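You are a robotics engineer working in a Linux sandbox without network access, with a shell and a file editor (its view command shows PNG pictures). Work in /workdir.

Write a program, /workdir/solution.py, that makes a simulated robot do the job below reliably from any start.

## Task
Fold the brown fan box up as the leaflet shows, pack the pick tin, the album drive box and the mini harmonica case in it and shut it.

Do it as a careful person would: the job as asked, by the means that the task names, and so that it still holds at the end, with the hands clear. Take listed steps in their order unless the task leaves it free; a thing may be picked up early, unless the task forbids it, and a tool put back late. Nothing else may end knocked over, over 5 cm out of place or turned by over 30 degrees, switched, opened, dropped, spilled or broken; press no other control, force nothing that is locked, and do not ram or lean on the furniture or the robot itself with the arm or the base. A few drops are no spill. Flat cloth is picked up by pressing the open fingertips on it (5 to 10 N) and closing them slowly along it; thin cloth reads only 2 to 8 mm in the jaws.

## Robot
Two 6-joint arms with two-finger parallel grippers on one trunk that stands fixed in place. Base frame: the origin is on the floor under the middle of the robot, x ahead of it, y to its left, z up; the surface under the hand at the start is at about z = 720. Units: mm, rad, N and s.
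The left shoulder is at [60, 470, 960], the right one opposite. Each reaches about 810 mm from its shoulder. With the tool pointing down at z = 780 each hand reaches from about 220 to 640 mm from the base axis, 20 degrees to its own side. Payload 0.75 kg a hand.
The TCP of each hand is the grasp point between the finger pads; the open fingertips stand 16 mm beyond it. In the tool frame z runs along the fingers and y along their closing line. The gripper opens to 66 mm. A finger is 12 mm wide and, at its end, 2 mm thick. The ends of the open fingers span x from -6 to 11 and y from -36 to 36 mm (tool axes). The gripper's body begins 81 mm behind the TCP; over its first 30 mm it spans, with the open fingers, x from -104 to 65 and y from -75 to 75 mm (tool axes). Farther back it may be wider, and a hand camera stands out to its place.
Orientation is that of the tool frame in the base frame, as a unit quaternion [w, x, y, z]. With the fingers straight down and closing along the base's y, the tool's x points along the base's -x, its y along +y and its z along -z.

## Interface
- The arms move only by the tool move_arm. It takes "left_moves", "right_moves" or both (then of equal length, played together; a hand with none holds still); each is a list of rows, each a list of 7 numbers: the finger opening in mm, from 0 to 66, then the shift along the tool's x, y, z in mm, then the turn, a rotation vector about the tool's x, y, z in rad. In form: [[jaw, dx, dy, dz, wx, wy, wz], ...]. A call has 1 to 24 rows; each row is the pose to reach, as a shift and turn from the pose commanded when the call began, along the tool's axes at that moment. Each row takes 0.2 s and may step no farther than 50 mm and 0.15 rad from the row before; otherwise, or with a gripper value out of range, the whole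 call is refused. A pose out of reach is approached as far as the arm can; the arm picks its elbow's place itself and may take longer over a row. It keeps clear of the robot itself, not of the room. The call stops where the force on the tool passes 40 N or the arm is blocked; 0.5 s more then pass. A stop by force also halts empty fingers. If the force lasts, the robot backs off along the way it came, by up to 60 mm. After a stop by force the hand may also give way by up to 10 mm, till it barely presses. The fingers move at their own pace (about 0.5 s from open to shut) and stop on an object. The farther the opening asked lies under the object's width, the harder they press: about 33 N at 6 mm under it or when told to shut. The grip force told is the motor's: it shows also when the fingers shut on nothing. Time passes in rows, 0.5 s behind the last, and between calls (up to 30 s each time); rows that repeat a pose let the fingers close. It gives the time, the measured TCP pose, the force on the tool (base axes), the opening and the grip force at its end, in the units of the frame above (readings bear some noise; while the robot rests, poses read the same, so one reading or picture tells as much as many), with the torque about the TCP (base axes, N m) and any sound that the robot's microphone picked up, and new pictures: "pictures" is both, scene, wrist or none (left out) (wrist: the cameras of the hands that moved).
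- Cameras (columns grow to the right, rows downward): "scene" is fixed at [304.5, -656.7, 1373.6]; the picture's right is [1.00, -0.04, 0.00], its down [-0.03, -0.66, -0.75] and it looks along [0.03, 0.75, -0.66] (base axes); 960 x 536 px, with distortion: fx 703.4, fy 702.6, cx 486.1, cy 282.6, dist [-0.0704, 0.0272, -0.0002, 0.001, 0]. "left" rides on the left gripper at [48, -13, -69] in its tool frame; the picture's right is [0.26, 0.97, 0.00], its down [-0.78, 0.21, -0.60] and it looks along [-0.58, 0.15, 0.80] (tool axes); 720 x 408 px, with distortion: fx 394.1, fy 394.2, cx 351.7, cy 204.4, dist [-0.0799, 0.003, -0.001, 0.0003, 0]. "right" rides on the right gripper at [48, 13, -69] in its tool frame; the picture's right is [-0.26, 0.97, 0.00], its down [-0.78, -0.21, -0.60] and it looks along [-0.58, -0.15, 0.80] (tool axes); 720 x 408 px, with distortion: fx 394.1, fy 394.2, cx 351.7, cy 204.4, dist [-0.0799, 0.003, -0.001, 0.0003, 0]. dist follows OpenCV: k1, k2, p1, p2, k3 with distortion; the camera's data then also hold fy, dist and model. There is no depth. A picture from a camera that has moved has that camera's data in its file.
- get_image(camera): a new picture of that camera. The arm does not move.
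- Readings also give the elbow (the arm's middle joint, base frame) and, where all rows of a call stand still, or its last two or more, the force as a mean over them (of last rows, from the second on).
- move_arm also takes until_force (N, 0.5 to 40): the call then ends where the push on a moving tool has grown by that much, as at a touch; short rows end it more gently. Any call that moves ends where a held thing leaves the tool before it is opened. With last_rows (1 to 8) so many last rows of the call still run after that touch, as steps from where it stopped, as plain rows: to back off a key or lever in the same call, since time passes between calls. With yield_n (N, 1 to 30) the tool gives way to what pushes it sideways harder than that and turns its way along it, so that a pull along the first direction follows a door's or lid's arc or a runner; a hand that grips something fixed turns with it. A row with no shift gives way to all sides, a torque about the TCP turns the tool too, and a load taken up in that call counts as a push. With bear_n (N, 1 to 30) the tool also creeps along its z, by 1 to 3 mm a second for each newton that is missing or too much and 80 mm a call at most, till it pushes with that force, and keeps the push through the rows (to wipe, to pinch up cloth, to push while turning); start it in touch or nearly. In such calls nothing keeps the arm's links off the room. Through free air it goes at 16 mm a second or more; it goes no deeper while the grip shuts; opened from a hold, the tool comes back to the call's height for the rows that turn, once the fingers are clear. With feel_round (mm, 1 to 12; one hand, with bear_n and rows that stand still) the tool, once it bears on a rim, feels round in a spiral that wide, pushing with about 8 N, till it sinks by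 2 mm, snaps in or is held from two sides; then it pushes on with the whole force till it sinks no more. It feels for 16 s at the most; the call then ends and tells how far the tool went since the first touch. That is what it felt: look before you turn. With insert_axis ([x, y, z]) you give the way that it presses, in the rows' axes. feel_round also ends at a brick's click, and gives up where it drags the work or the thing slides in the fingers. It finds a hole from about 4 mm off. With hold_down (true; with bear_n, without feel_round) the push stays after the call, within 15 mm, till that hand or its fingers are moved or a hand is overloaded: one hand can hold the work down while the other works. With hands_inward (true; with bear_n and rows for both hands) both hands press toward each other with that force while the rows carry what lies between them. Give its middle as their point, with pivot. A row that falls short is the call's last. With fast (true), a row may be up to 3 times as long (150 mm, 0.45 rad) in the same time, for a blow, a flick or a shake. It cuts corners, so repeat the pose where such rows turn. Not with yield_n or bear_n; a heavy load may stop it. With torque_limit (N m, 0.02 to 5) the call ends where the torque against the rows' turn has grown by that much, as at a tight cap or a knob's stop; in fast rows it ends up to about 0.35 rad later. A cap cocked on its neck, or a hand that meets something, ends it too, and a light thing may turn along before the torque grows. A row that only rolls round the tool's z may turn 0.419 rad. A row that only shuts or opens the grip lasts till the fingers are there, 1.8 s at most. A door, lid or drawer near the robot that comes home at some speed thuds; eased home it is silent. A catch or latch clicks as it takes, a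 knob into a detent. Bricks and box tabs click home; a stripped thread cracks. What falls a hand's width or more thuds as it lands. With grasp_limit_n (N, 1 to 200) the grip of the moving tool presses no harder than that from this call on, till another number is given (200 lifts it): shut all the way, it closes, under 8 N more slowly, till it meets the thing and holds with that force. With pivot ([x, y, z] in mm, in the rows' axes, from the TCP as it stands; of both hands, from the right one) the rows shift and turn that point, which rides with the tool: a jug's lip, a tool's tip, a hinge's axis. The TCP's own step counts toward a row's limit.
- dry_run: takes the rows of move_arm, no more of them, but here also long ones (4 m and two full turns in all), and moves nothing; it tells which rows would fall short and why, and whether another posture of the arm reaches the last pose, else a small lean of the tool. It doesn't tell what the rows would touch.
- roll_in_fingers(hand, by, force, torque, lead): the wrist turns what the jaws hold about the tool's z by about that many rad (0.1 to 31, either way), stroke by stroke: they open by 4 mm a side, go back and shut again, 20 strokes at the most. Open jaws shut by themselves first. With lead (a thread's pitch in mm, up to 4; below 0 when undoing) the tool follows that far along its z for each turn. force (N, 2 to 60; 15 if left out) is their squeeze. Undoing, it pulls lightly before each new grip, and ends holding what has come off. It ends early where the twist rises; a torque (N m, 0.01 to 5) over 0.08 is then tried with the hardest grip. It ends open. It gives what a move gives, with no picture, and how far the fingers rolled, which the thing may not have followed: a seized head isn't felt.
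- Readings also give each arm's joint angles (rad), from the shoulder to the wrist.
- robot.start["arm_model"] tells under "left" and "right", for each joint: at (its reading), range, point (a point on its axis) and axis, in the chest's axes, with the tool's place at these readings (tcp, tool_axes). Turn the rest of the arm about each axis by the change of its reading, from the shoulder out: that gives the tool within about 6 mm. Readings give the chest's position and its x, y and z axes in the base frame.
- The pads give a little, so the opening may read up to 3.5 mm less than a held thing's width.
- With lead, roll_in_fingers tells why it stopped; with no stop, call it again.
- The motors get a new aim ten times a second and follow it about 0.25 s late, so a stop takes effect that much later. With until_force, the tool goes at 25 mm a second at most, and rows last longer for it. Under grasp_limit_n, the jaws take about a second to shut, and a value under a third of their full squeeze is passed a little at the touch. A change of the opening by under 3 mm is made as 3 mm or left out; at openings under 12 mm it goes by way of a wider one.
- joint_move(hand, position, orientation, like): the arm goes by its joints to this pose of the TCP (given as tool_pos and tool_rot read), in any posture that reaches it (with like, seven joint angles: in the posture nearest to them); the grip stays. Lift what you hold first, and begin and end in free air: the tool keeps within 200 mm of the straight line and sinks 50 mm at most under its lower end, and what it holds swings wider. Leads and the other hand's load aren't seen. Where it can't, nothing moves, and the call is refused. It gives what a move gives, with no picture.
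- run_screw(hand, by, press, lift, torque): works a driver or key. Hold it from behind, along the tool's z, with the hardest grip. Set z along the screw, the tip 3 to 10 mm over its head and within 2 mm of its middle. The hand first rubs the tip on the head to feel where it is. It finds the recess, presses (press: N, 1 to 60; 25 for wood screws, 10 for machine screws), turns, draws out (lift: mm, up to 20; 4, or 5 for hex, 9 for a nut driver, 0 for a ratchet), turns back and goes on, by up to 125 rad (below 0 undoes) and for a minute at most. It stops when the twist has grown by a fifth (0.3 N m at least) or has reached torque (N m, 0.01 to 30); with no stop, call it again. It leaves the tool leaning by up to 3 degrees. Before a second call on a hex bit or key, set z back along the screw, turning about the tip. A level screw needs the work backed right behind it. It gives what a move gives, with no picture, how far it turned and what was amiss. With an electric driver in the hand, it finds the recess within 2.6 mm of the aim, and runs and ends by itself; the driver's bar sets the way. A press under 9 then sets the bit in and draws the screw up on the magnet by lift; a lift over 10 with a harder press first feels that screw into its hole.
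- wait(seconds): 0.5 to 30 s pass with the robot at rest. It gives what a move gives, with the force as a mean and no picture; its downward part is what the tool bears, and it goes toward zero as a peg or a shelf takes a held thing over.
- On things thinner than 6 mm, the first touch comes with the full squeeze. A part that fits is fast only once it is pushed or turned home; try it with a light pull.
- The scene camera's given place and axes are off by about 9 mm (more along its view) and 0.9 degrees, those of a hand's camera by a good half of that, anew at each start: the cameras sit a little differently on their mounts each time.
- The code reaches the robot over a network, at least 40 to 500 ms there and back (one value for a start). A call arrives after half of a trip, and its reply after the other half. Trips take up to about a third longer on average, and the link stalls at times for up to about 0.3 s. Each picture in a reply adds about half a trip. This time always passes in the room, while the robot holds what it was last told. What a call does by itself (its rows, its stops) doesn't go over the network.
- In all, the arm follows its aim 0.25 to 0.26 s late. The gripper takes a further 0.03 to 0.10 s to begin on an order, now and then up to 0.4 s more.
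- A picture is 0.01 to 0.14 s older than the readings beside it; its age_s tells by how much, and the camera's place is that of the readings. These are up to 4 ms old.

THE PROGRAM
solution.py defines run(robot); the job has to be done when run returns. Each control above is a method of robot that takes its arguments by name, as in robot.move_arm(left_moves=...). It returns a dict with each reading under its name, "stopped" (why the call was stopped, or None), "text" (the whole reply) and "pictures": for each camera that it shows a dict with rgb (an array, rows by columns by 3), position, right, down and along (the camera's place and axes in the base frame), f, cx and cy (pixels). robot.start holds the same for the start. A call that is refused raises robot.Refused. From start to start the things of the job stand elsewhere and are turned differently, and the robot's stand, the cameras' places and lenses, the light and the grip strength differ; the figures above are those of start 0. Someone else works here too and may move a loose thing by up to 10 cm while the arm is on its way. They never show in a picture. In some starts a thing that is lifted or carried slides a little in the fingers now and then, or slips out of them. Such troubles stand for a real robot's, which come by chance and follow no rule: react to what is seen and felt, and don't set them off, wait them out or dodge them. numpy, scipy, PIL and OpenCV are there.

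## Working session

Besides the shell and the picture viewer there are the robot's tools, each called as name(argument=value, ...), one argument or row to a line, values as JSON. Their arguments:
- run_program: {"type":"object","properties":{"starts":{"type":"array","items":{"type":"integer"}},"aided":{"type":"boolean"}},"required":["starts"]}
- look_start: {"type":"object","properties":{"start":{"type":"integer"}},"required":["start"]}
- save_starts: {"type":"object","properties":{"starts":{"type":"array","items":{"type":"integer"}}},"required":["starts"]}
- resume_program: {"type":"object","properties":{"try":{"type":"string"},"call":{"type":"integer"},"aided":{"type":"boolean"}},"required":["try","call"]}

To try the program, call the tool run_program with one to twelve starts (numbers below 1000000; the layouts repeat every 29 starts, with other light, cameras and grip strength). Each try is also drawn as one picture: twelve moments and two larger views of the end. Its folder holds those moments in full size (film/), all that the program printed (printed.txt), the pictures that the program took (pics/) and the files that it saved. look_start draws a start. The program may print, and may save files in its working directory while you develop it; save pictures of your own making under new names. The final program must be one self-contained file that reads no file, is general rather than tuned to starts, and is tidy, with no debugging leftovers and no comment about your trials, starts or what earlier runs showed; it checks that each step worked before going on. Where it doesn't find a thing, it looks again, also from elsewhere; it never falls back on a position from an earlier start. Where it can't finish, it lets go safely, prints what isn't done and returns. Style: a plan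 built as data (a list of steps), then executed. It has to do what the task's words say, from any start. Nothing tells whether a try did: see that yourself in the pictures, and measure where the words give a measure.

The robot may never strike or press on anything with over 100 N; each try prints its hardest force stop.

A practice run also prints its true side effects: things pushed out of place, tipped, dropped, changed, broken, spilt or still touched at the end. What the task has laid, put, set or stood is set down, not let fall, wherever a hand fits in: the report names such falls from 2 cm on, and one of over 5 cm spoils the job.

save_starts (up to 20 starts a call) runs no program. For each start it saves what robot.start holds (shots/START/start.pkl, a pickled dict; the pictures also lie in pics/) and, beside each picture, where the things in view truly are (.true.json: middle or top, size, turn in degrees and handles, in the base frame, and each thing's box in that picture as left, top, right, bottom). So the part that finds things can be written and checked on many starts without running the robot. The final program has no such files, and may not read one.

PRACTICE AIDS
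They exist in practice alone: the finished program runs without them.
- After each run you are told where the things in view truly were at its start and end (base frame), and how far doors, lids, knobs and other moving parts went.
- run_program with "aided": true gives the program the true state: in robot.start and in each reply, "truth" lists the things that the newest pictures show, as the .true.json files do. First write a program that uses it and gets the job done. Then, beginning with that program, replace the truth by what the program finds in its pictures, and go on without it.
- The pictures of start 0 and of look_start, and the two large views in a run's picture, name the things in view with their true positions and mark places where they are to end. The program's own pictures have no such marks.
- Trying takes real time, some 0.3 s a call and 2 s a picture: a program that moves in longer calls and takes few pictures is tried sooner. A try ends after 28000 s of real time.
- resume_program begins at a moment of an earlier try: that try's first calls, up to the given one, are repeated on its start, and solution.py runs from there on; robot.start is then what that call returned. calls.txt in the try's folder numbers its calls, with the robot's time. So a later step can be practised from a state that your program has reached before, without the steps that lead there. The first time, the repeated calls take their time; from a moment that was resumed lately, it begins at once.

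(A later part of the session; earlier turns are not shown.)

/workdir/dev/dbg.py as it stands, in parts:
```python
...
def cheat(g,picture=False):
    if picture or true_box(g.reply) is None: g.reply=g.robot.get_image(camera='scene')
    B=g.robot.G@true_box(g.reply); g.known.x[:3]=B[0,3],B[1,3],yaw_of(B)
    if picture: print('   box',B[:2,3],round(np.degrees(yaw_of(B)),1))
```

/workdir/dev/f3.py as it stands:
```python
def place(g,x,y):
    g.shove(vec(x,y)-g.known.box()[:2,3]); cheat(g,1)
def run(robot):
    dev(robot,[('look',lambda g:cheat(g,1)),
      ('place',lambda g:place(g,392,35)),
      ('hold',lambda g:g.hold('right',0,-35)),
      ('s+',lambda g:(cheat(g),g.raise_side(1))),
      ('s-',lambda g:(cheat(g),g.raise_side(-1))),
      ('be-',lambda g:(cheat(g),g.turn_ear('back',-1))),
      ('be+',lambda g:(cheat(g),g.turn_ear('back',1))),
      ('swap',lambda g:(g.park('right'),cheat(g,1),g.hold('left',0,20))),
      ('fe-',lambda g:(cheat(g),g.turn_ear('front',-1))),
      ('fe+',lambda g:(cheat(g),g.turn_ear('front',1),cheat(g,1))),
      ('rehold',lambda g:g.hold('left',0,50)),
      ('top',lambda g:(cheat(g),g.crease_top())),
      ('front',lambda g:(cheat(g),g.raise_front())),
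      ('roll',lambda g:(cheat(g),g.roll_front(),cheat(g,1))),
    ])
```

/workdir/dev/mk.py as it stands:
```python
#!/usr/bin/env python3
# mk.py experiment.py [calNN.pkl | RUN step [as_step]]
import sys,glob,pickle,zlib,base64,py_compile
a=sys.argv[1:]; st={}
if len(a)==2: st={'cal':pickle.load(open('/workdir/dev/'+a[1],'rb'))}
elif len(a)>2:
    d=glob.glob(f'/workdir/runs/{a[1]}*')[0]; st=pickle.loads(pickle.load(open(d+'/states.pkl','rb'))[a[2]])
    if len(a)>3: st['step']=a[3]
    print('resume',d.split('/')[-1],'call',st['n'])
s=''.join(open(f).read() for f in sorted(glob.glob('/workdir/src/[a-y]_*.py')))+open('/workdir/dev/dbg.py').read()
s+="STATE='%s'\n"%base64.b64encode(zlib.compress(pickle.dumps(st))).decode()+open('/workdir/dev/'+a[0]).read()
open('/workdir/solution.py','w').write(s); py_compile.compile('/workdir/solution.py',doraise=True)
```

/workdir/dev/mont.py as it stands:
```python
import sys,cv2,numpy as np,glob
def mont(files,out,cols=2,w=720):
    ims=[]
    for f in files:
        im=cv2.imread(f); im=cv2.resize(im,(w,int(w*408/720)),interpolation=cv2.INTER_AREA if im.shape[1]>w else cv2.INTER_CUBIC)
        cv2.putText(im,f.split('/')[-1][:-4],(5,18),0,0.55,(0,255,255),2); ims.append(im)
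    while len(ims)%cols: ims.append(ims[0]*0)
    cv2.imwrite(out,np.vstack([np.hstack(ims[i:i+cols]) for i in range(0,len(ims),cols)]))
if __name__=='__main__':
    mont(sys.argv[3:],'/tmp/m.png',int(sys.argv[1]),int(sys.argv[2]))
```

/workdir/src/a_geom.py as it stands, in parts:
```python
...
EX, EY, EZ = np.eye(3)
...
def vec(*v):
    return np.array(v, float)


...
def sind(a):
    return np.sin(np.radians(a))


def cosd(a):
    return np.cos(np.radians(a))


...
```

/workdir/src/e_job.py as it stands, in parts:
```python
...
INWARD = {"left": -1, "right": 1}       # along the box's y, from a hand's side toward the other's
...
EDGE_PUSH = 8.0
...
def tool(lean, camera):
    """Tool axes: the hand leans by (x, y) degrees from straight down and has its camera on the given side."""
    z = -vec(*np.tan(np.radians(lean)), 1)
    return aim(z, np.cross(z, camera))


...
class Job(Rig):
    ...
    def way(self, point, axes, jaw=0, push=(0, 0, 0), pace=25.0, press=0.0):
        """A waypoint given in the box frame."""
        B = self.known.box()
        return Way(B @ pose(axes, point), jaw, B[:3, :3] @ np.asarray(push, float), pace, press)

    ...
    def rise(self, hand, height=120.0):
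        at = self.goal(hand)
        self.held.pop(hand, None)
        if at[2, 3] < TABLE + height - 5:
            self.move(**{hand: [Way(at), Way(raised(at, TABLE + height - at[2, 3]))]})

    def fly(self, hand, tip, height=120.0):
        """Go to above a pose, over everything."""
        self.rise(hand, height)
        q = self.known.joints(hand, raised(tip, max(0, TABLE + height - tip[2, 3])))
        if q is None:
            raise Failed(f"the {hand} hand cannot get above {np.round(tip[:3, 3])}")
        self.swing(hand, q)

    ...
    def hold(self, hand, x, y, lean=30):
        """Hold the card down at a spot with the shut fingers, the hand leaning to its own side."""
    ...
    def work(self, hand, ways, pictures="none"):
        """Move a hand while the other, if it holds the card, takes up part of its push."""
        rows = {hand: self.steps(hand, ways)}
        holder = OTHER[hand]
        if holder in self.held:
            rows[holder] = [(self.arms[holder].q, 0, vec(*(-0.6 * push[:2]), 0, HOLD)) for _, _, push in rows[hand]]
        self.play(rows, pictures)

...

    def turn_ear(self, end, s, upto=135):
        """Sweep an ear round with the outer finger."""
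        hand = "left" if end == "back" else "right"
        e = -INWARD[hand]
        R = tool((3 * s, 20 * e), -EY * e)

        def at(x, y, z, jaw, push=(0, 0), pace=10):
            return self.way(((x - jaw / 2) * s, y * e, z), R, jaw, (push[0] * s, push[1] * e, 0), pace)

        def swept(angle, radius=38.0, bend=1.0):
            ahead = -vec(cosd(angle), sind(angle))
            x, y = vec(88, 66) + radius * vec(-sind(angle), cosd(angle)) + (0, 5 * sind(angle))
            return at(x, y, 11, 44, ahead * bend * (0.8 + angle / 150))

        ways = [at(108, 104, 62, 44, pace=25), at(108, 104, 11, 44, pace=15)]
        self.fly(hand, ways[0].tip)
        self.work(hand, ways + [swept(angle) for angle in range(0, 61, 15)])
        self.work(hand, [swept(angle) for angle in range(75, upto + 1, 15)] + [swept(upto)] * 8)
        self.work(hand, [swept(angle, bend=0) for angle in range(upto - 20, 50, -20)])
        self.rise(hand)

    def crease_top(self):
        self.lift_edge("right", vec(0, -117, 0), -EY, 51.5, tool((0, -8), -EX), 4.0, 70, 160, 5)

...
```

resume_program(
  try="016_start17",
  call=9,
  aided=true,
)

```text
start 17: the program ran to its end; ended at 105 s after 35 calls; force stops 1, the hardest at 54 N; side effects: fan box is still touched; fan box left front ear is still touched; picture: runs/032_start17/film.png
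truly, at the start (base frame, mm): brown fan box middle [441.0, 89.0, 722.0], turned 8.0 degrees; pick tin middle [438.0, -224.0, 732.0], turned 85.0 degrees; brown fan box inside top [441.0, 90.0, 723.0], turned 8.0 degrees; album drive box middle [364.0, -223.0, 733.0], turned 89.0 degrees; mini harmonica case middle [294.0, -222.0, 734.0], turned 94.0 degrees; folded tour t-shirt middle [431.0, -441.0, 772.0], turned -90.0 degrees; folded tour t-shirt middle [427.0, -439.0, 751.0], turned -89.0 degrees; merchandise tray middle [366.0, -223.0, 725.0], turned 89.0 degrees; folded tour t-shirt middle [427.0, -445.0, 730.0], turned -91.0 degrees; brown fan box left side middle [332.0, 72.0, 722.0], turned to 0.0 degrees (shut 90.0, open 0.0); brown fan box left front ear middle [346.0, -21.0, 722.0], turned to -0.0 degrees (shut 90.0, open 0.0); brown fan box left back ear middle [318.0, 164.0, 721.0], turned to 0.0 degrees (shut 90.0, open 0.0); brown fan box front wall middle [455.0, -4.0, 722.0], turned to -0.0 degrees (shut 90.0, open 0.0); brown fan box wall top middle [459.0, -31.0, 722.0], turned to -0.0 degrees (shut 90.0, open 0.0); brown fan box inner wall middle [463.0, -57.0, 722.0], turned to 0.0 degrees (shut 90.0, open 0.0); brown fan box back wall middle [428.0, 181.0, 722.0], turned to 0.2 degrees (shut 90.0, open 0.0)
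truly, at the end (base frame, mm): brown fan box middle [397.0, 43.0, 721.0], turned 6.0 degrees; pick tin middle [438.0, -224.0, 732.0], turned 85.0 degrees; brown fan box inside top [397.0, 44.0, 723.0], turned 6.0 degrees; album drive box middle [364.0, -223.0, 733.0], turned 89.0 degrees; mini harmonica case middle [294.0, -222.0, 734.0], turned 94.0 degrees; brown fan box left front ear middle [305.0, -60.0, 742.0], turned to -17.4 degrees (shut 90.0, open 0.0); brown fan box back wall middle [388.0, 136.0, 721.0], turned to 0.1 degrees (shut 90.0, open 0.0); brown fan box left back ear middle [324.0, 103.0, 752.0], turned to 86.9 degrees (shut 90.0, open 0.0); brown fan box right back ear middle [457.0, 120.0, 752.0], turned to 77.7 degrees (shut 90.0, open 0.0); brown fan box left side middle [304.0, 34.0, 745.0], turned to 74.9 degrees (shut 90.0, open 0.0); brown fan box right side middle [490.0, 52.0, 745.0], turned to 73.7 degrees (shut 90.0, open 0.0); brown fan box wall top middle [408.0, -77.0, 722.0], turned to -0.0 degrees (shut 90.0, open 0.0); brown fan box front wall middle [406.0, -50.0, 722.0], turned to 0.1 degrees (shut 90.0, open 0.0); brown fan box inner wall middle [411.0, -104.0, 722.0], turned to -0.0 degrees (shut 90.0, open 0.0); brown fan box lid middle [379.0, 223.0, 722.0], turned to -0.0 degrees (shut 90.0, open 0.0); brown fan box right front ear middle [504.0, -42.0, 743.0], turned to -10.4 degrees (shut 90.0, open 0.0)
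truly, parts that move: brown fan box left side turns from 90 (shut) to 0 (open) degrees: 0 at the start, 0 to 151.2 on the way, 74.9 at the end; brown fan box left front ear turns from 90 (shut) to 0 (open) degrees: -0 at the start, -45.6 to 0.2 on the way, -17.4 at the end; brown fan box left back ear turns from 90 (shut) to 0 (open) degrees: 0 at the start, -45.6 to 160.2 on the way, 86.9 at the end; brown fan box front wall turns from 90 (shut) to 0 (open) degrees: -0 at the start, -0 to 0.1 on the way, 0.1 at the end; brown fan box wall top turns from 90 (shut) to 0 (open) degrees: -0 at the start, -0 to -0 on the way, -0 at the end; brown fan box inner wall turns from 90 (shut) to 0 (open) degrees: 0 at the start, 0 to 0 on the way, -0 at the end; brown fan box back wall turns from 90 (shut) to 0 (open) degrees: 0.2 at the start, 0 to 0.2 on the way, 0.1 at the end; brown fan box right side turns from 90 (shut) to 0 (open) degrees: 0.2 at the start, 0.2 to 146.9 on the way, 73.7 at the end
[-7 -2 -2] F[ 12 -11  -6] w66 | s+=101 box[-2  1] 2 
16 l [18 11 26] e[-3 -1  0] F[ 9 -3 11] w66 | s+=147 fe+=-28 be+=-28 box[-2  1] 2 
17 l [75 13 58] e[ 1  1 -1] F[-8  8  2] w66 | s+=82 be+=-10 fe+=-10 box[-2  1] 2 
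18 l [ 75  11 119] e[ 2 -1 -1] F[ 0  0 -5] w66 |  box[-3  1] 2 
== s- @ 18
20 l [-106   14    3] e[ 0  2 -1] F[-1  6 14] w66 |  
21 l [-103   14    4] e[-2  2  0] F[-15   3  10] w66 |  box[-2 -1] -0 
22 l [-82  15  39] e[5 3 0] F[-9  1 -2] w66 | s-=54 box[ 0 -2] -1 
23 l [-109   11    6] e[-1 -1  0] F[-2  5  3] w66 | s-=40 box[ 0 -1] -2 
24 l [-48  17  37] e[ 6  5 -3] F[-8  9  3] w66 | s-=101 box[ 0 -1] -2 
25 l [-22  15  23] e[-2  3 -3] F[-9  5 10] w66 | s-=151 be-=-46 fe-=-46 box[ 0 -1] -2 
26 l [-75  11  60] e[-1 -1  1] F[ 4 -8 -4] w66 | s-=84 be-=-19 fe-=-19 box[ 0 -1] -2 
27 l [-74  12 121] e[-1  0  1] F[ 0  1 -4] w66 |  box[ 0 -1] -2 
== be- @ 27
29 l [-34  89  10] e[-1 -1 -1] F[-4  6  3] w44 | be-=62 s-=85 
30 l [-45  41   9] e[-5 -1 -2] F[-3  6  3] w44 | be-=160 s-=76 
31 l [-33  92  11] e[2 1 0] F[ 4 -5 -5] w44 | be-=87 
32 l [-33  93 120] e[2 1 0] F[-1  0 -5] w44 |  
== be+ @ 32
34 l [34 86 13] e[ 1 -3  2] F[ 7 -6 -5] w44 | be+=68 s+=84 
35 l [42 42 12] e[ 3 -1  1] F[-6  7  3] w44 | be+=143 s+=73 
36 l [34 92 12] e[-1  0  1] F[ 6 -7 -5] w44 | be+=78 
37 l [ 36  91 121] e[ 1 -1  1] F[-1  0 -4] w44 |  
== swap @ 37
38 r [  2 -36 120] e[ 1 -2  0] F[ 2  3 -5] w0 |  
   box [394.9  37.8] 5.7
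42 l [-2 20  5] e[-2  0  1] F[ 1  1 19] w0 |  
== fe- @ 42
44 r [ -85 -101   43] e[-52 -11  32] F[0 0 3] w44 | fe-=-17 s-=75 box[2 2] -1 stopped in row 8 (right hand): the force on the tool passed its limit at 54 N (the readings are from after the stop); the commanded pose is now the measured one
at(g),g.turn_ear('front',-1))),
                              ~~~~~~~~~~^^^^^^^^^^^^
  File "solution.py", line 695, in turn_ear
    self.work(hand, ways + [swept(angle) for angle in range(0, 61, 15)])
    ~~~~~~~~~^^^^^^^^^^^^^^^^^^^^^^^^^^^^^^^^^^^^^^^^^^^^^^^^^^^^^^^^^^^
  File "solution.py", line 630, in work
    self.play(rows, pictures)
    ~~~~~~~~~^^^^^^^^^^^^^^^^
  File "solution.py", line 546, in play
    raise Failed(f"the arm was stopped: {self.reply['stopped'] or 'out of reach'}")
<run_path>.Failed: the arm was stopped: stopped in row 8 (right hand): the force on the tool passed its limit at 54 N (the readings are from after the stop); the commanded pose is now the measured one

{'s+': 73, 'fe+': -10, 'be+': 78, 's-': 75, 'be-': 87, 'fe-': -17}
```

```bash
cd /workdir && cat $(ls -d runs/* | tail -1)/printed.txt | head -70
```

```text
== s+ @ 9
11 l [105  13   3] e[ 0  1 -1] F[ 3 -2  6] w66 |  
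12 l [101  15   2] e[-1  3 -2] F[24 -9  2] w66 |  
13 l [83 18 40] e[-4  6  1] F[17 -3  1] w66 | s+=49 box[-2  1] 2 
14 l [110  13   7] e[2 1 1] F[ 3 -2  2] w66 | s+=21 box[-2  1] 2 
15 l [47 10 38] e[-7 -2 -2] F[ 12 -11  -6] w66 | s+=101 box[-2  1] 2 
16 l [18 11 26] e[-3 -1  0] F[ 9 -3 11] w66 | s+=147 fe+=-28 be+=-28 box[-2  1] 2 
17 l [75 13 58] e[ 1  1 -1] F[-8  8  2] w66 | s+=82 be+=-10 fe+=-10 box[-2  1] 2 
18 l [ 75  11 119] e[ 2 -1 -1] F[ 0  0 -5] w66 |  box[-3  1] 2 
== s- @ 18
20 l [-106   14    3] e[ 0  2 -1] F[-1  6 14] w66 |  
21 l [-103   14    4] e[-2  2  0] F[-15   3  10] w66 |  box[-2 -1] -0 
22 l [-82  15  39] e[5 3 0] F[-9  1 -2] w66 | s-=54 box[ 0 -2] -1 
23 l [-109   11    6] e[-1 -1  0] F[-2  5  3] w66 | s-=40 box[ 0 -1] -2 
24 l [-48  17  37] e[ 6  5 -3] F[-8  9  3] w66 | s-=101 box[ 0 -1] -2 
25 l [-22  15  23] e[-2  3 -3] F[-9  5 10] w66 | s-=151 be-=-46 fe-=-46 box[ 0 -1] -2 
26 l [-75  11  60] e[-1 -1  1] F[ 4 -8 -4] w66 | s-=84 be-=-19 fe-=-19 box[ 0 -1] -2 
27 l [-74  12 121] e[-1  0  1] F[ 0  1 -4] w66 |  box[ 0 -1] -2 
== be- @ 27
29 l [-34  89  10] e[-1 -1 -1] F[-4  6  3] w44 | be-=62 s-=85 
30 l [-45  41   9] e[-5 -1 -2] F[-3  6  3] w44 | be-=160 s-=76 
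31 l [-33  92  11] e[2 1 0] F[ 4 -5 -5] w44 | be-=87 
32 l [-33  93 120] e[2 1 0] F[-1  0 -5] w44 |  
== be+ @ 32
34 l [34 86 13] e[ 1 -3  2] F[ 7 -6 -5] w44 | be+=68 s+=84 
35 l [42 42 12] e[ 3 -1  1] F[-6  7  3] w44 | be+=143 s+=73 
36 l [34 92 12] e[-1  0  1] F[ 6 -7 -5] w44 | be+=78 
37 l [ 36  91 121] e[ 1 -1  1] F[-1  0 -4] w44 |  
== swap @ 37
38 r [  2 -36 120] e[ 1 -2  0] F[ 2  3 -5] w0 |  
   box [394.9  37.8] 5.7
42 l [-2 20  5] e[-2  0  1] F[ 1  1 19] w0 |  
== fe- @ 42
44 r [ -85 -101   43] e[-52 -11  32] F[0 0 3] w44 | fe-=-17 s-=75 box[2 2] -1 stopped in row 8 (right hand): the force on the tool passed its limit at 54 N (the readings are from after the stop); the commanded pose is now the measured one
at(g),g.turn_ear('front',-1))),
                              ~~~~~~~~~~^^^^^^^^^^^^
  File "solution.py", line 695, in turn_ear
    self.work(hand, ways + [swept(angle) for angle in range(0, 61, 15)])
    ~~~~~~~~~^^^^^^^^^^^^^^^^^^^^^^^^^^^^^^^^^^^^^^^^^^^^^^^^^^^^^^^^^^^
  File "solution.py", line 630, in work
    self.play(rows, pictures)
    ~~~~~~~~~^^^^^^^^^^^^^^^^
  File "solution.py", line 546, in play
    raise Failed(f"the arm was stopped: {self.reply['stopped'] or 'out of reach'}")
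<run_path>.Failed: the arm was stopped: stopped in row 8 (right hand): the force on the tool passed its limit at 54 N (the readings are from after the stop); the commanded pose is now the measured one

{'s+': 73, 'fe+': -10, 'be+': 78, 's-': 75, 'be-': 87, 'fe-': -17}
```

```bash
cd /workdir && python3 - <<'E'
s=open('src/e_job.py').read()
i=s.index('    def turn_ear('); j=s.index('    def crease_top(')
s=s[:i]+'''    def turn_ear(self, end, s, upto=120):
        """Sweep an ear round with the outer finger, whose touching face is kept upright."""
        hand = "left" if end == "back" else "right"
        e = -INWARD[hand]

        def at(x, y, z, jaw, lean=3, push=(0, 0), pace=10):
            R = tool((lean * s, 20 * e), -EY * e)
            across = R[:, 1] * np.sign(R[0, 1] * s)
            return self.way(vec(x * s, y * e, z) - across * jaw / 2, R, jaw, (push[0] * s, push[1] * e, 0), pace)

        def swept(angle, radius=38.0, bend=1.0):
            ahead = -vec(cosd(angle), sind(angle))
            x, y = vec(88, 66) + radius * vec(-sind(angle), cosd(angle)) + (0, 5 * sind(angle))
            return at(x, y, 11, np.interp(angle, (60, 105), (44, 24)), np.interp(angle, (60, 105), (3, -13)), ahead * bend * 1.2)

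        ways = [at(122, 100, 62, 60, pace=25), at(122, 100, 11, 60, pace=12)]
        self.fly(hand, ways[0].tip)
        self.work(hand, ways + [swept(angle) for angle in range(0, 61, 15)])
        self.work(hand, [swept(angle) for angle in range(75, upto + 1, 15)] + [swept(upto)] * 12)
        self.work(hand, [swept(angle, bend=0) for angle in range(upto - 20, 50, -20)])
        self.rise(hand)

'''+s[j:]
open('src/e_job.py','w').write(s)
E
python3 dev/mk.py f3.py 032 be-
```

```text
resume 032_start17 call 27
```

resume_program(
  try="032_start17",
  call=27,
  aided=true,
)

```text
start 17: the program ran to its end; ended at 193 s after 53 calls; force stops 1, the hardest at 40 N; side effects: fan box is still touched; fan box front is still touched; fan box inner is still touched; picture: runs/033_start17/film.png
truly, at the start (base frame, mm): brown fan box middle [441.0, 89.0, 722.0], turned 8.0 degrees; pick tin middle [438.0, -224.0, 732.0], turned 85.0 degrees; brown fan box inside top [441.0, 90.0, 723.0], turned 8.0 degrees; album drive box middle [364.0, -223.0, 733.0], turned 89.0 degrees; mini harmonica case middle [294.0, -222.0, 734.0], turned 94.0 degrees; folded tour t-shirt middle [431.0, -441.0, 772.0], turned -90.0 degrees; folded tour t-shirt middle [427.0, -439.0, 751.0], turned -89.0 degrees; merchandise tray middle [366.0, -223.0, 725.0], turned 89.0 degrees; folded tour t-shirt middle [427.0, -445.0, 730.0], turned -91.0 degrees; brown fan box left side middle [332.0, 72.0, 722.0], turned to 0.0 degrees (shut 90.0, open 0.0); brown fan box left front ear middle [346.0, -21.0, 722.0], turned to -0.0 degrees (shut 90.0, open 0.0); brown fan box left back ear middle [318.0, 164.0, 721.0], turned to 0.0 degrees (shut 90.0, open 0.0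); brown fan box front wall middle [455.0, -4.0, 722.0], turned to -0.0 degrees (shut 90.0, open 0.0); brown fan box wall top middle [459.0, -31.0, 722.0], turned to -0.0 degrees (shut 90.0, open 0.0); brown fan box inner wall middle [463.0, -57.0, 722.0], turned to 0.0 degrees (shut 90.0, open 0.0); brown fan box back wall middle [428.0, 181.0, 722.0], turned to 0.2 degrees (shut 90.0, open 0.0)
truly, at the end (base frame, mm): brown fan box middle [398.0, 35.0, 730.0], turned 9.0 degrees; pick tin middle [438.0, -224.0, 732.0], turned 85.0 degrees; brown fan box inside top [397.0, 37.0, 731.0], turned 9.0 degrees; album drive box middle [364.0, -223.0, 733.0], turned 89.0 degrees; mini harmonica case middle [294.0, -222.0, 734.0], turned 94.0 degrees; brown fan box inner wall middle [405.0, -14.0, 772.0], turned to 138.3 degrees (shut 90.0, open 0.0); brown fan box front wall middle [408.0, -29.0, 763.0], turned to 90.3 degrees (shut 90.0, open 0.0); brown fan box wall top middle [407.0, -25.0, 790.0], turned to 6.0 degrees (shut 90.0, open 0.0); brown fan box back wall middle [383.0, 127.0, 721.0], turned to 7.2 degrees (shut 90.0, open 0.0); brown fan box left back ear middle [325.0, 102.0, 745.0], turned to 70.8 degrees (shut 90.0, open 0.0); brown fan box right back ear middle [447.0, 122.0, 745.0], turned to 68.8 degrees (shut 90.0, open 0.0); brown fan box left side middle [311.0, 25.0, 754.0], turned to 88.7 degrees (shut 90.0, open 0.0); brown fan box right side middle [483.0, 52.0, 754.0], turned to 88.7 degrees (shut 90.0, open 0.0); brown fan box lid middle [370.0, 214.0, 722.0], turned to 0.1 degrees (shut 90.0, open 0.0); brown fan box left lid wing middle [271.0, 201.0, 722.0], turned to 0.0 degrees (shut 90.0, open 0.0); brown fan box right lid wing middle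 [468.0, 232.0, 722.0], turned to 0.1 degrees (shut 90.0, open 0.0)
truly, parts that move: brown fan box left side turns from 90 (shut) to 0 (open) degrees: 0 at the start, 0 to 151.2 on the way, 88.7 at the end; brown fan box left front ear turns from 90 (shut) to 0 (open) degrees: -0 at the start, -45.6 to 133.7 on the way, 89.7 at the end; brown fan box left back ear turns from 90 (shut) to 0 (open) degrees: 0 at the start, -45.6 to 128.8 on the way, 70.8 at the end; brown fan box front wall turns from 90 (shut) to 0 (open) degrees: -0 at the start, -0.1 to 94.2 on the way, 90.3 at the end; brown fan box wall top turns from 90 (shut) to 0 (open) degrees: -0 at the start, -7.3 to 16.2 on the way, 6 at the end; brown fan box inner wall turns from 90 (shut) to 0 (open) degrees: 0 at the start, 0 to 154.6 on the way, 138.3 at the end; brown fan box back wall turns from 90 (shut) to 0 (open) degrees: 0.2 at the start, 0 to 7.5 on the way, 7.2 at the end; brown fan box right side turns from 90 (shut) to 0 (open) degrees: 0.2 at the start, 0.2 to 146.9 on the way, 88.7 at the end
[-11 -13   3] w66 | inner=84 front=20 top=16 
64 r [ -2 -47  17] e[-2 -2 -5] F[ -8 -10   5] w66 | front=8 inner=155 fe-=83 fe+=83 s-=85 s+=82 box[3 0] 1 
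65 r [  0 -95  65] e[0 0 0] F[10  8 -3] w66 | inner=88 top=5 fe+=70 fe-=74 s-=83 s+=80 box[3 0] 1 
66 r [  1 -96 119] e[ 1 -1 -1] F[-1  1 -5] w66 |  box[3 0] 1 
== front @ 66
68 r [  3 -92   5] e[ 3 -3  0] F[ 1 -1  7] w66 | front=6 inner=90 top=3 
69 r [  3 -90   4] e[ 3 -5 -1] F[-10 -23  12] w66 |  
70 r [-15 -45  43] e[-15  21   0] F[ -6 -12   3] w66 | inner=82 front=80 fe-=87 fe+=89 s-=76 s+=74 
71 r [  3 -92   7] e[ 3 -1  0] F[-5 -5  3] w66 | front=39 fe+=70 fe-=74 
72 r [ -8 -35  36] e[-8  1 -6] F[-14 -21   3] w66 | inner=74 back=2 front=94 fe-=108 fe+=107 box[3 0] 1 tilt 2 
== roll @ 72
73 r [ -9 -47  41] e[-9  2 -9] F[ 6 -3  0] w56 | inner=88 top=-3 back=0 front=87 fe-=94 fe+=97 box[2 1] 1 
74 r [ -9 -49  38] e[-9 -1 -5] F[-11 -16   9] w48 | inner=103 top=-4 front=83 fe-=88 fe+=88 s-=80 s+=80 box[3 2] 1 
75 r [ -6 -50  34] e[-6  1  5] F[-17 -21  21] w44 | inner=115 top=-7 s-=83 s+=83 box[4 2] 2 
76 r [ -6 -50  21] e[-6  6  3] F[-13 -15  13] w39 | inner=126 front=87 top=-1 s-=86 s+=86 box[4 3] 2 
77 r [ -6 -51  20] e[-6 14  6] F[-8 -9  7] w37 | inner=128 fe-=89 fe+=89 box[4 3] 2 
78 r [ -6 -51  20] e[-6 19  6] F[13 15 -2] w37 |  box[4 2] 2 
79 r [-15 -55  31] e[-15   0 -39] F[ 16  21 -24] w37 | inner=130 back=6 s-=88 s+=88 box[-3 -3] 0 tilt 6 
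80 r [-15 -59  37] e[-15  -4 -83] F[6 3 0] w27 | inner=138 front=90 top=6 back=8 box[-3 -4] 1 tilt 7 stopped in row 3 (right hand): the force on the tool passed its limit at 40 N (the readings are from after the stop); the commanded pose is now the measured one
se
    self.move(**{hand: [Way(at), Way(raised(at, TABLE + height - at[2, 3]))]})
    ~~~~~~~~~^^^^^^^^^^^^^^^^^^^^^^^^^^^^^^^^^^^^^^^^^^^^^^^^^^^^^^^^^^^^^^^^^
  File "solution.py", line 549, in move
    self.play({hand: self.steps(hand, mine) for hand, mine in ways.items()}, pictures)
    ~~~~~~~~~^^^^^^^^^^^^^^^^^^^^^^^^^^^^^^^^^^^^^^^^^^^^^^^^^^^^^^^^^^^^^^^^^^^^^^^^^
  File "solution.py", line 546, in play
    raise Failed(f"the arm was stopped: {self.reply['stopped'] or 'out of reach'}")
<run_path>.Failed: the arm was stopped: stopped in row 3 (right hand): the force on the tool passed its limit at 40 N (the readings are from after the stop); the commanded pose is now the measured one

{'s+': 88, 'fe+': 89, 'be+': 69, 's-': 88, 'be-': 71, 'fe-': 89, 'inner': 138, 'front': 90, 'top': 6, 'back': 8}
```

```bash
cd /workdir && cat $(ls -d runs/* | tail -1)/printed.txt | head -32
```

```text
== be- @ 27
29 l [-33  89  11] e[ 0  0 -1] F[-4  6  2] w44 | be-=60 s-=86 
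30 l [-48  51   8] e[-4  0  0] F[-3  5  3] w24 | be-=129 s-=80 
31 l [-33  90  13] e[0 1 1] F[ 5 -5 -5] w44 | be-=71 
32 l [-36  89 121] e[-3  0  1] F[-2  1 -4] w44 |  
== be+ @ 32
34 l [32 86 14] e[-1 -3  2] F[ 6 -3 -4] w44 | be+=69 s+=83 
35 l [43 50  9] e[ 0 -1  0] F[-4  6  3] w24 | be+=125 s+=77 
36 l [33 90 12] e[ 0  1 -1] F[-5  5  3] w44 | be+=69 
37 l [ 32  91 119] e[-1  2 -1] F[-1 -1 -4] w44 |  
== swap @ 37
38 r [  0 -35 118] e[-1 -1 -2] F[ 3  3 -5] w0 |  
   box [394.9  37.8] 5.7
42 l [-1 21  4] e[-1  1  0] F[-4  6 21] w0 |  
== fe- @ 42
44 r [-37 -89  11] e[-4  0 -1] F[-6 -5  3] w44 | fe-=63 s-=86 
45 r [-46 -47   8] e[-3  4  0] F[-7 -7  3] w24 | fe-=134 s-=81 
46 r [-32 -89  12] e[1 0 0] F[ 7  6 -5] w44 | fe-=74 
47 r [-32 -90 119] e[ 1 -1 -1] F[ 0  0 -5] w44 |  
== fe+ @ 47
49 r [ 28 -86  11] e[-5  3 -1] F[10  6 -5] w44 | fe+=72 s+=85 
50 r [ 43 -51   8] e[-1  0  0] F[-6 -5  2] w24 | fe+=127 s+=78 
51 r [ 33 -91  13] e[ 0 -2  1] F[-8 -5  2] w44 | fe+=70 
52 r [ 33 -91 119] e[ 0 -2 -1] F[ 0  1 -5] w44 |  
   box [395.5  36.8] 5.7
== rehold @ 53
55 l [  1  20 121] e[ 1 -1  1] F[-1  1 -5] w0 |  
57 l [ 0 51  5] e[0 1 1] F[-3  4 25] w0 |  
== top @ 57
59 r [  -1 -138    5] e[-1  2  0] F[0 1 8] w66 |  
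60 r [  -1 -137    5] e[-1 -1  0] F[ -9 -21  12] w66 |  
61 r [-24 -80  47] e[-24  22  -6] F[-6 -6  1] w66 | inner=25 
```

```bash
cd /workdir && sed -n 29,38p runs/033_start17/printed.txt; ls runs/033_start17/pics/*.png; python3 dev/mont.py 3 560 $(ls runs/033_start17/pics/*_right.png)
```

```text
== top @ 57
59 r [  -1 -138    5] e[-1  2  0] F[0 1 8] w66 |  
60 r [  -1 -137    5] e[-1 -1  0] F[ -9 -21  12] w66 |  
61 r [-24 -80  47] e[-24  22  -6] F[-6 -6  1] w66 | inner=25 
62 r [   1 -144    8] e[ 1 -2  1] F[-7 -5  3] w66 |  
63 r [ -7 -81  43] e[-7  4 -1] F[-11 -13   3] w66 | inner=84 front=20 top=16 
64 r [ -2 -47  17] e[-2 -2 -5] F[ -8 -10   5] w66 | front=8 inner=155 fe-=83 fe+=83 s-=85 s+=82 box[3 0] 1 
65 r [  0 -95  65] e[0 0 0] F[10  8 -3] w66 | inner=88 top=5 fe+=70 fe-=74 s-=83 s+=80 box[3 0] 1 
66 r [  1 -96 119] e[ 1 -1 -1] F[-1  1 -5] w66 |  box[3 0] 1 
== front @ 66
runs/033_start17/pics/057_scene.png
runs/033_start17/pics/074_scene.png
runs/033_start17/pics/099_left.png
runs/033_start17/pics/099_right.png
runs/033_start17/pics/100_left.png
runs/033_start17/pics/100_right.png
runs/033_start17/pics/101_left.png
runs/033_start17/pics/101_right.png
runs/033_start17/pics/102_left.png
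runs/033_start17/pics/102_right.png
runs/033_start17/pics/103_left.png
runs/033_start17/pics/103_right.png
runs/033_start17/pics/105_left.png
runs/033_start17/pics/105_right.png
```

View /tmp/m.png

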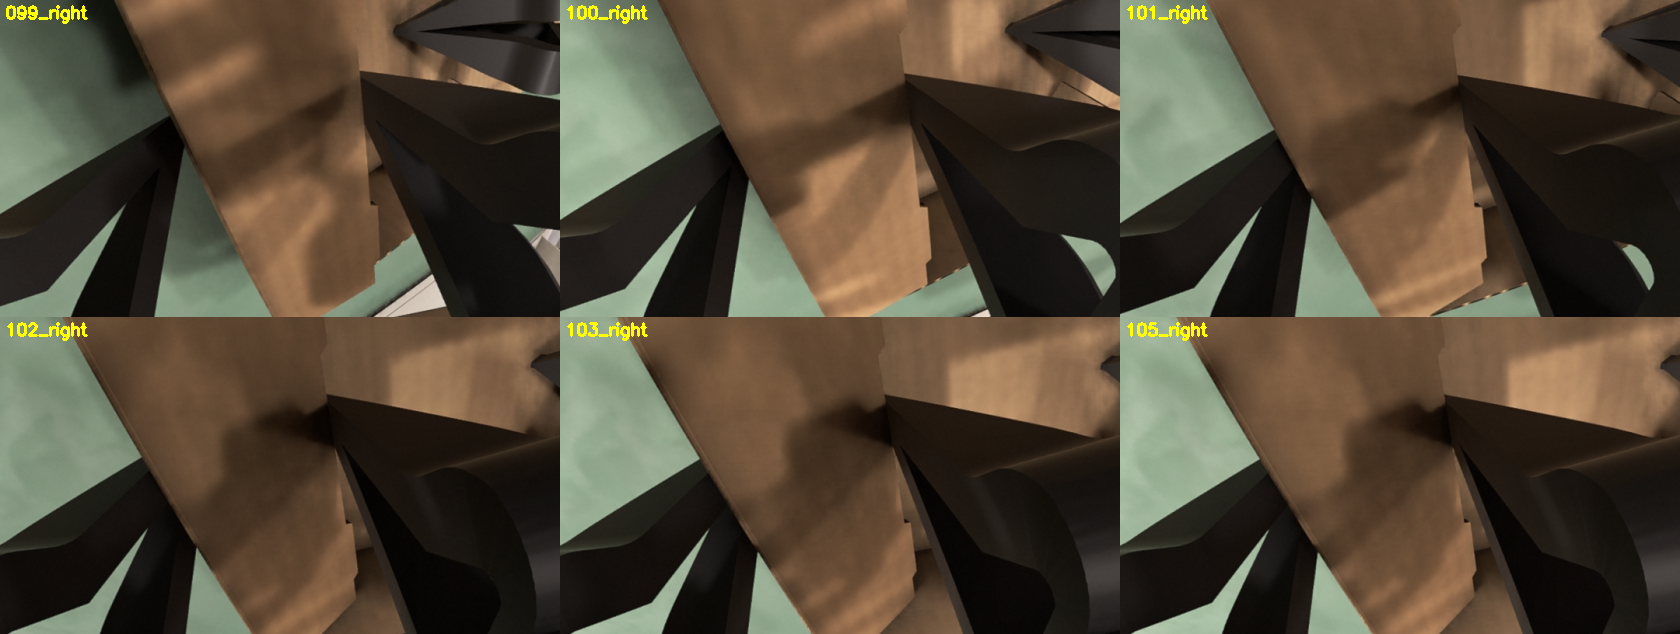

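```bash
cd /workdir && python3 - <<'E'
s=open('src/e_job.py').read()
i=s.index('    def crease_top(')
s=s[:i]+'''    def across_front(self, y, z, lean, jaw, finger, push=(0, 0), pace=10.0, down=0.0):
        """A waypoint for the right hand closing across the front wall; (y, z) is the place of the outer
        (finger -1) or the inner (1) fingertip."""
        middle = vec(0, y, z) - finger * jaw / 2 * vec(0, cosd(lean), sind(lean))
        return self.way(middle, tool((0, -lean), -EX), jaw, (0, *push), pace, down)

    def raise_front(self):
        def at(y, z, lean=8, push=(0, 0), pace=5.0, down=0.0):
            return self.across_front(y, z, lean, 66, -1, push, pace, down)

        def arc(z):
            return at(-69 - np.sqrt(99.5 ** 2 - z * z * 1.08), z, 8, (np.interp(z, (4, 20, 55), (EDGE_PUSH, 5.5, 4)), 0), 8)

        self.fly("right", at(-173, 0).tip)
        self.work("right", [at(-173, 7, pace=25), at(-173, 0, pace=3), at(-173, 0, down=3)])
        self.work("right", [at(-168.5, 0, push=(EDGE_PUSH * u, 0), down=3) for u in (0.3, 0.6, 1, 1)])
        self.work("right", [at(-168.5, 0, push=(EDGE_PUSH, 0), down=1)] + [arc(z) for z in (2, 4, 7, 10, 13, 16, 20, 25, 30)])
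        self.work("right", [arc(z) for z in (35, 40, 45, 50, 55)])
        self.work("right", [at(-152, 55), at(-178, 40, 15, pace=15), at(-182, 12, 28, pace=15), at(-176, 3, 28)])
        path = [(2, 92), (8, 88), (16, 83), (25, 76), (35, 68), (47, 60), (60, 53), (75, 46), (90, 42)]
        ways = [at(-69 - r * cosd(a), r * sind(a), 28, (1 + a / 30, 0), 8) for a, r in path]
        self.work("right", ways[:4])
        self.work("right", ways[4:] + ways[-1:] * 5)
        self.work("right", [at(-85, 45, 28, pace=15), at(-125, 60, 28, pace=15), at(-150, 100, 28, pace=25)])

    def roll_front(self):
        def inner(y, z, lean, jaw, push=(0, 0), pace=8.0):
            return self.across_front(y, z, lean, jaw, 1, push, pace)

        def over(angle):
            spoke, ahead = vec(sind(angle), cosd(angle)), vec(cosd(angle), -sind(angle))
            return inner(*(vec(-69, 49.1) + 36 * spoke - 1.1 * ahead), 28 - angle / 11, 45, 5.3 * ahead)

        def outer(z, lean, jaw, push, pace=5.0):
            return self.across_front(-70, z, lean, jaw, -1, push, pace)

        self.work("right", [inner(-150, 110, 28, 45, pace=25), inner(-150, 62, 28, 45, pace=20), inner(-125, 66, 28, 45, (1, 0), 12),
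                            inner(-98, 80, 28, 45, (2, 0)), inner(-75, 85, 28, 45, (3, 0))])
        self.work("right", [over(a) for a in (0, 15, 30, 45)])
        self.work("right", [over(a) for a in (60, 75, 90)], "wrist")
        self.work("right", [outer(36, 20, 40, (3, -6)), outer(28, 11.5, 35, (3, -5.5))], "wrist")
        self.work("right", [outer(20, 4.5, 25, (4, -3))], "wrist")
        self.work("right", [outer(15, 0, 9, (4, 0))] * 3, "wrist")
        self.work("right", [outer(15, 0, 0, (2, 0))] * 3, "wrist")
        self.work("right", [self.across_front(-65, 15, 0, jaw, 0) for jaw in (15, 30, 30, 30)])
        self.rise("right")
'''
open('src/e_job.py','w').write(s)
s=open('dev/f3.py').read()
s=s.replace("""      ('top',lambda g:(cheat(g),g.crease_top())),\n""","").replace("      ('rehold',lambda g:g.hold('left',0,50)),\n","")
open('dev/f3.py','w').write(s)
E
python3 dev/mk.py f3.py 033 rehold front
```

```text
resume 033_start17 call 53
```

resume_program(
  try="033_start17",
  call=53,
  aided=true,
)

```text
start 17: the program ran to its end; ended at 161 s after 13 calls; force stops 1, the hardest at 40 N; side effects: fan box is still touched; fan box front is still touched; fan box inner is still touched; picture: runs/034_start17/film.png
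truly, at the start (base frame, mm): brown fan box middle [441.0, 89.0, 722.0], turned 8.0 degrees; pick tin middle [438.0, -224.0, 732.0], turned 85.0 degrees; brown fan box inside top [441.0, 90.0, 723.0], turned 8.0 degrees; album drive box middle [364.0, -223.0, 733.0], turned 89.0 degrees; mini harmonica case middle [294.0, -222.0, 734.0], turned 94.0 degrees; folded tour t-shirt middle [431.0, -441.0, 772.0], turned -90.0 degrees; folded tour t-shirt middle [427.0, -439.0, 751.0], turned -89.0 degrees; merchandise tray middle [366.0, -223.0, 725.0], turned 89.0 degrees; folded tour t-shirt middle [427.0, -445.0, 730.0], turned -91.0 degrees; brown fan box left side middle [332.0, 72.0, 722.0], turned to 0.0 degrees (shut 90.0, open 0.0); brown fan box left front ear middle [346.0, -21.0, 722.0], turned to -0.0 degrees (shut 90.0, open 0.0); brown fan box left back ear middle [318.0, 164.0, 721.0], turned to 0.0 degrees (shut 90.0, open 0.0); brown fan box front wall middle [455.0, -4.0, 722.0], turned to -0.0 degrees (shut 90.0, open 0.0); brown fan box wall top middle [459.0, -31.0, 722.0], turned to -0.0 degrees (shut 90.0, open 0.0); brown fan box inner wall middle [463.0, -57.0, 722.0], turned to 0.0 degrees (shut 90.0, open 0.0); brown fan box back wall middle [428.0, 181.0, 722.0], turned to 0.2 degrees (shut 90.0, open 0.0)
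truly, at the end (base frame, mm): brown fan box middle [397.0, 42.0, 721.0], turned 7.0 degrees; brown fan box inside top [396.0, 43.0, 723.0], turned 7.0 degrees; mini harmonica case middle [294.0, -222.0, 734.0], turned 94.0 degrees; brown fan box inner wall middle [400.0, 8.0, 778.0], turned to 29.9 degrees (shut 90.0, open 0.0); brown fan box wall top middle [403.0, -18.0, 771.0], turned to 42.3 degrees (shut 90.0, open 0.0); brown fan box front wall middle [404.0, -24.0, 745.0], turned to 97.8 degrees (shut 90.0, open 0.0); brown fan box back wall middle [386.0, 134.0, 722.0], turned to 0.2 degrees (shut 90.0, open 0.0); brown fan box left front ear middle [331.0, -14.0, 751.0], turned to 128.6 degrees (shut 90.0, open 0.0); brown fan box left back ear middle [320.0, 108.0, 752.0], turned to 70.9 degrees (shut 90.0, open 0.0); brown fan box right back ear middle [456.0, 124.0, 751.0], turned to 69.0 degrees (shut 90.0, open 0.0); brown fan box right front ear middle [473.0, 3.0, 751.0], turned to 129.3 degrees (shut 90.0, open 0.0); brown fan box left side middle [304.0, 31.0, 745.0], turned to 73.8 degrees (shut 90.0, open 0.0); brown fan box right side middle [489.0, 52.0, 745.0], turned to 74.1 degrees (shut 90.0, open 0.0); brown fan box lid middle [376.0, 222.0, 722.0], turned to -0.2 degrees (shut 90.0, open 0.0); brown fan box left lid wing middle [276.0, 213.0, 722.0], turned to 0.0 degrees (shut 90.0, open 0.0); brown fan box right lid wing middle [475.0, 236.0, 722.0], turned to 0.1 degrees (shut 90.0, open 0.0)
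truly, parts that move: brown fan box left side turns from 90 (shut) to 0 (open) degrees: 0 at the start, 0 to 86.2 on the way, 73.8 at the end; brown fan box left front ear turns from 90 (shut) to 0 (open) degrees: -0 at the start, -19 to 133.7 on the way, 128.6 at the end; brown fan box left back ear turns from 90 (shut) to 0 (open) degrees: 0 at the start, -19 to 128.8 on the way, 70.9 at the end; brown fan box front wall turns from 90 (shut) to 0 (open) degrees: -0 at the start, -0 to 98.8 on the way, 97.8 at the end; brown fan box wall top turns from 90 (shut) to 0 (open) degrees: -0 at the start, -0 to 43.7 on the way, 42.3 at the end; brown fan box inner wall turns from 90 (shut) to 0 (open) degrees: 0 at the start, -1.6 to 30.1 on the way, 29.9 at the end; brown fan box back wall turns from 90 (shut) to 0 (open) degrees: 0.2 at the start, 0 to 0.2 on the way, 0.2 at the end; brown fan box right side turns from 90 (shut) to 0 (open) degrees: 81.6 at the start, 69 to 84.7 on the way, 74.1 at the end
== front @ 53
55 r [   0 -141    4] e[ 0  0 -1] F[ 4  2 10] w66 |  
56 r [   0 -138    5] e[ 0 -2  0] F[ -4 -16   8] w66 |  
57 r [   0 -134   31] e[ 0 -3 -4] F[ -1 -10  -4] w66 | inner=8 top=9 front=7 
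58 r [   1 -116   60] e[1 2 1] F[ 0 -6 -2] w66 | inner=14 top=25 front=15 
59 r [   1 -148   18] e[ 1 -1  0] F[-6 -3  4] w66 | inner=-2 top=5 front=-0 
60 r [   3 -115   45] e[ 3 -7 -2] F[-3 -6 -3] w66 | inner=12 top=23 front=11 
61 r [ -1 -35  64] e[-1  5  7] F[ -7 -12   8] w66 | inner=1 top=8 front=98 fe+=120 fe-=126 s-=72 s+=70 
62 r [   0 -121  115] e[0 0 0] F[ 8  5 -3] w66 | front=49 fe-=74 fe+=71 
== roll @ 62
63 r [ -7 -89  74] e[-7  6  0] F[-6 -6  1] w45 | top=10 front=88 fe-=89 fe+=89 
64 r [-12 -56  65] e[-12   9  -1] F[-8 -7  4] w45 | inner=13 top=31 front=97 fe-=113 fe+=111 
65 r [-11 -46  52] e[-11   8   9] F[-17 -14  21] w45 | top=44 inner=24 front=99 fe-=126 fe+=128 s-=74 s+=73 
66 r [ -8 -46  51] e[-8  7 20] F[6 3 4] w51 | top=42 inner=30 fe-=130 fe+=130 box[2 2] 0 stopped in row 4 (right hand): the force on the tool passed its limit at 40 N (the readings are from after the stop); the commanded pose is now the measured one
                          ~~~~~~~~~~~~^^
  File "solution.py", line 741, in roll_front
    self.work("right", [outer(36, 20, 40, (3, -6)), outer(28, 11.5, 35, (3, -5.5))], "wrist")
    ~~~~~~~~~^^^^^^^^^^^^^^^^^^^^^^^^^^^^^^^^^^^^^^^^^^^^^^^^^^^^^^^^^^^^^^^^^^^^^^^^^^^^^^^^
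  File "solution.py", line 630, in work
    self.play(rows, pictures)
    ~~~~~~~~~^^^^^^^^^^^^^^^^
  File "solution.py", line 546, in play
    raise Failed(f"the arm was stopped: {self.reply['stopped'] or 'out of reach'}")
<run_path>.Failed: the arm was stopped: stopped in row 4 (right hand): the force on the tool passed its limit at 40 N (the readings are from after the stop); the commanded pose is now the measured one

{'s+': 73, 'fe+': 130, 'be+': 69, 's-': 74, 'be-': 71, 'fe-': 130, 'inner': 30, 'top': 42, 'front': 99}
```

```bash
cd /workdir && python3 dev/mont.py 2 720 $(ls runs/034_start17/pics/*_right.png) $(ls runs/034_start17/pics/*_left.png) $(ls runs/034_start17/film/* | tail -2)
```

```text
(no output)
```

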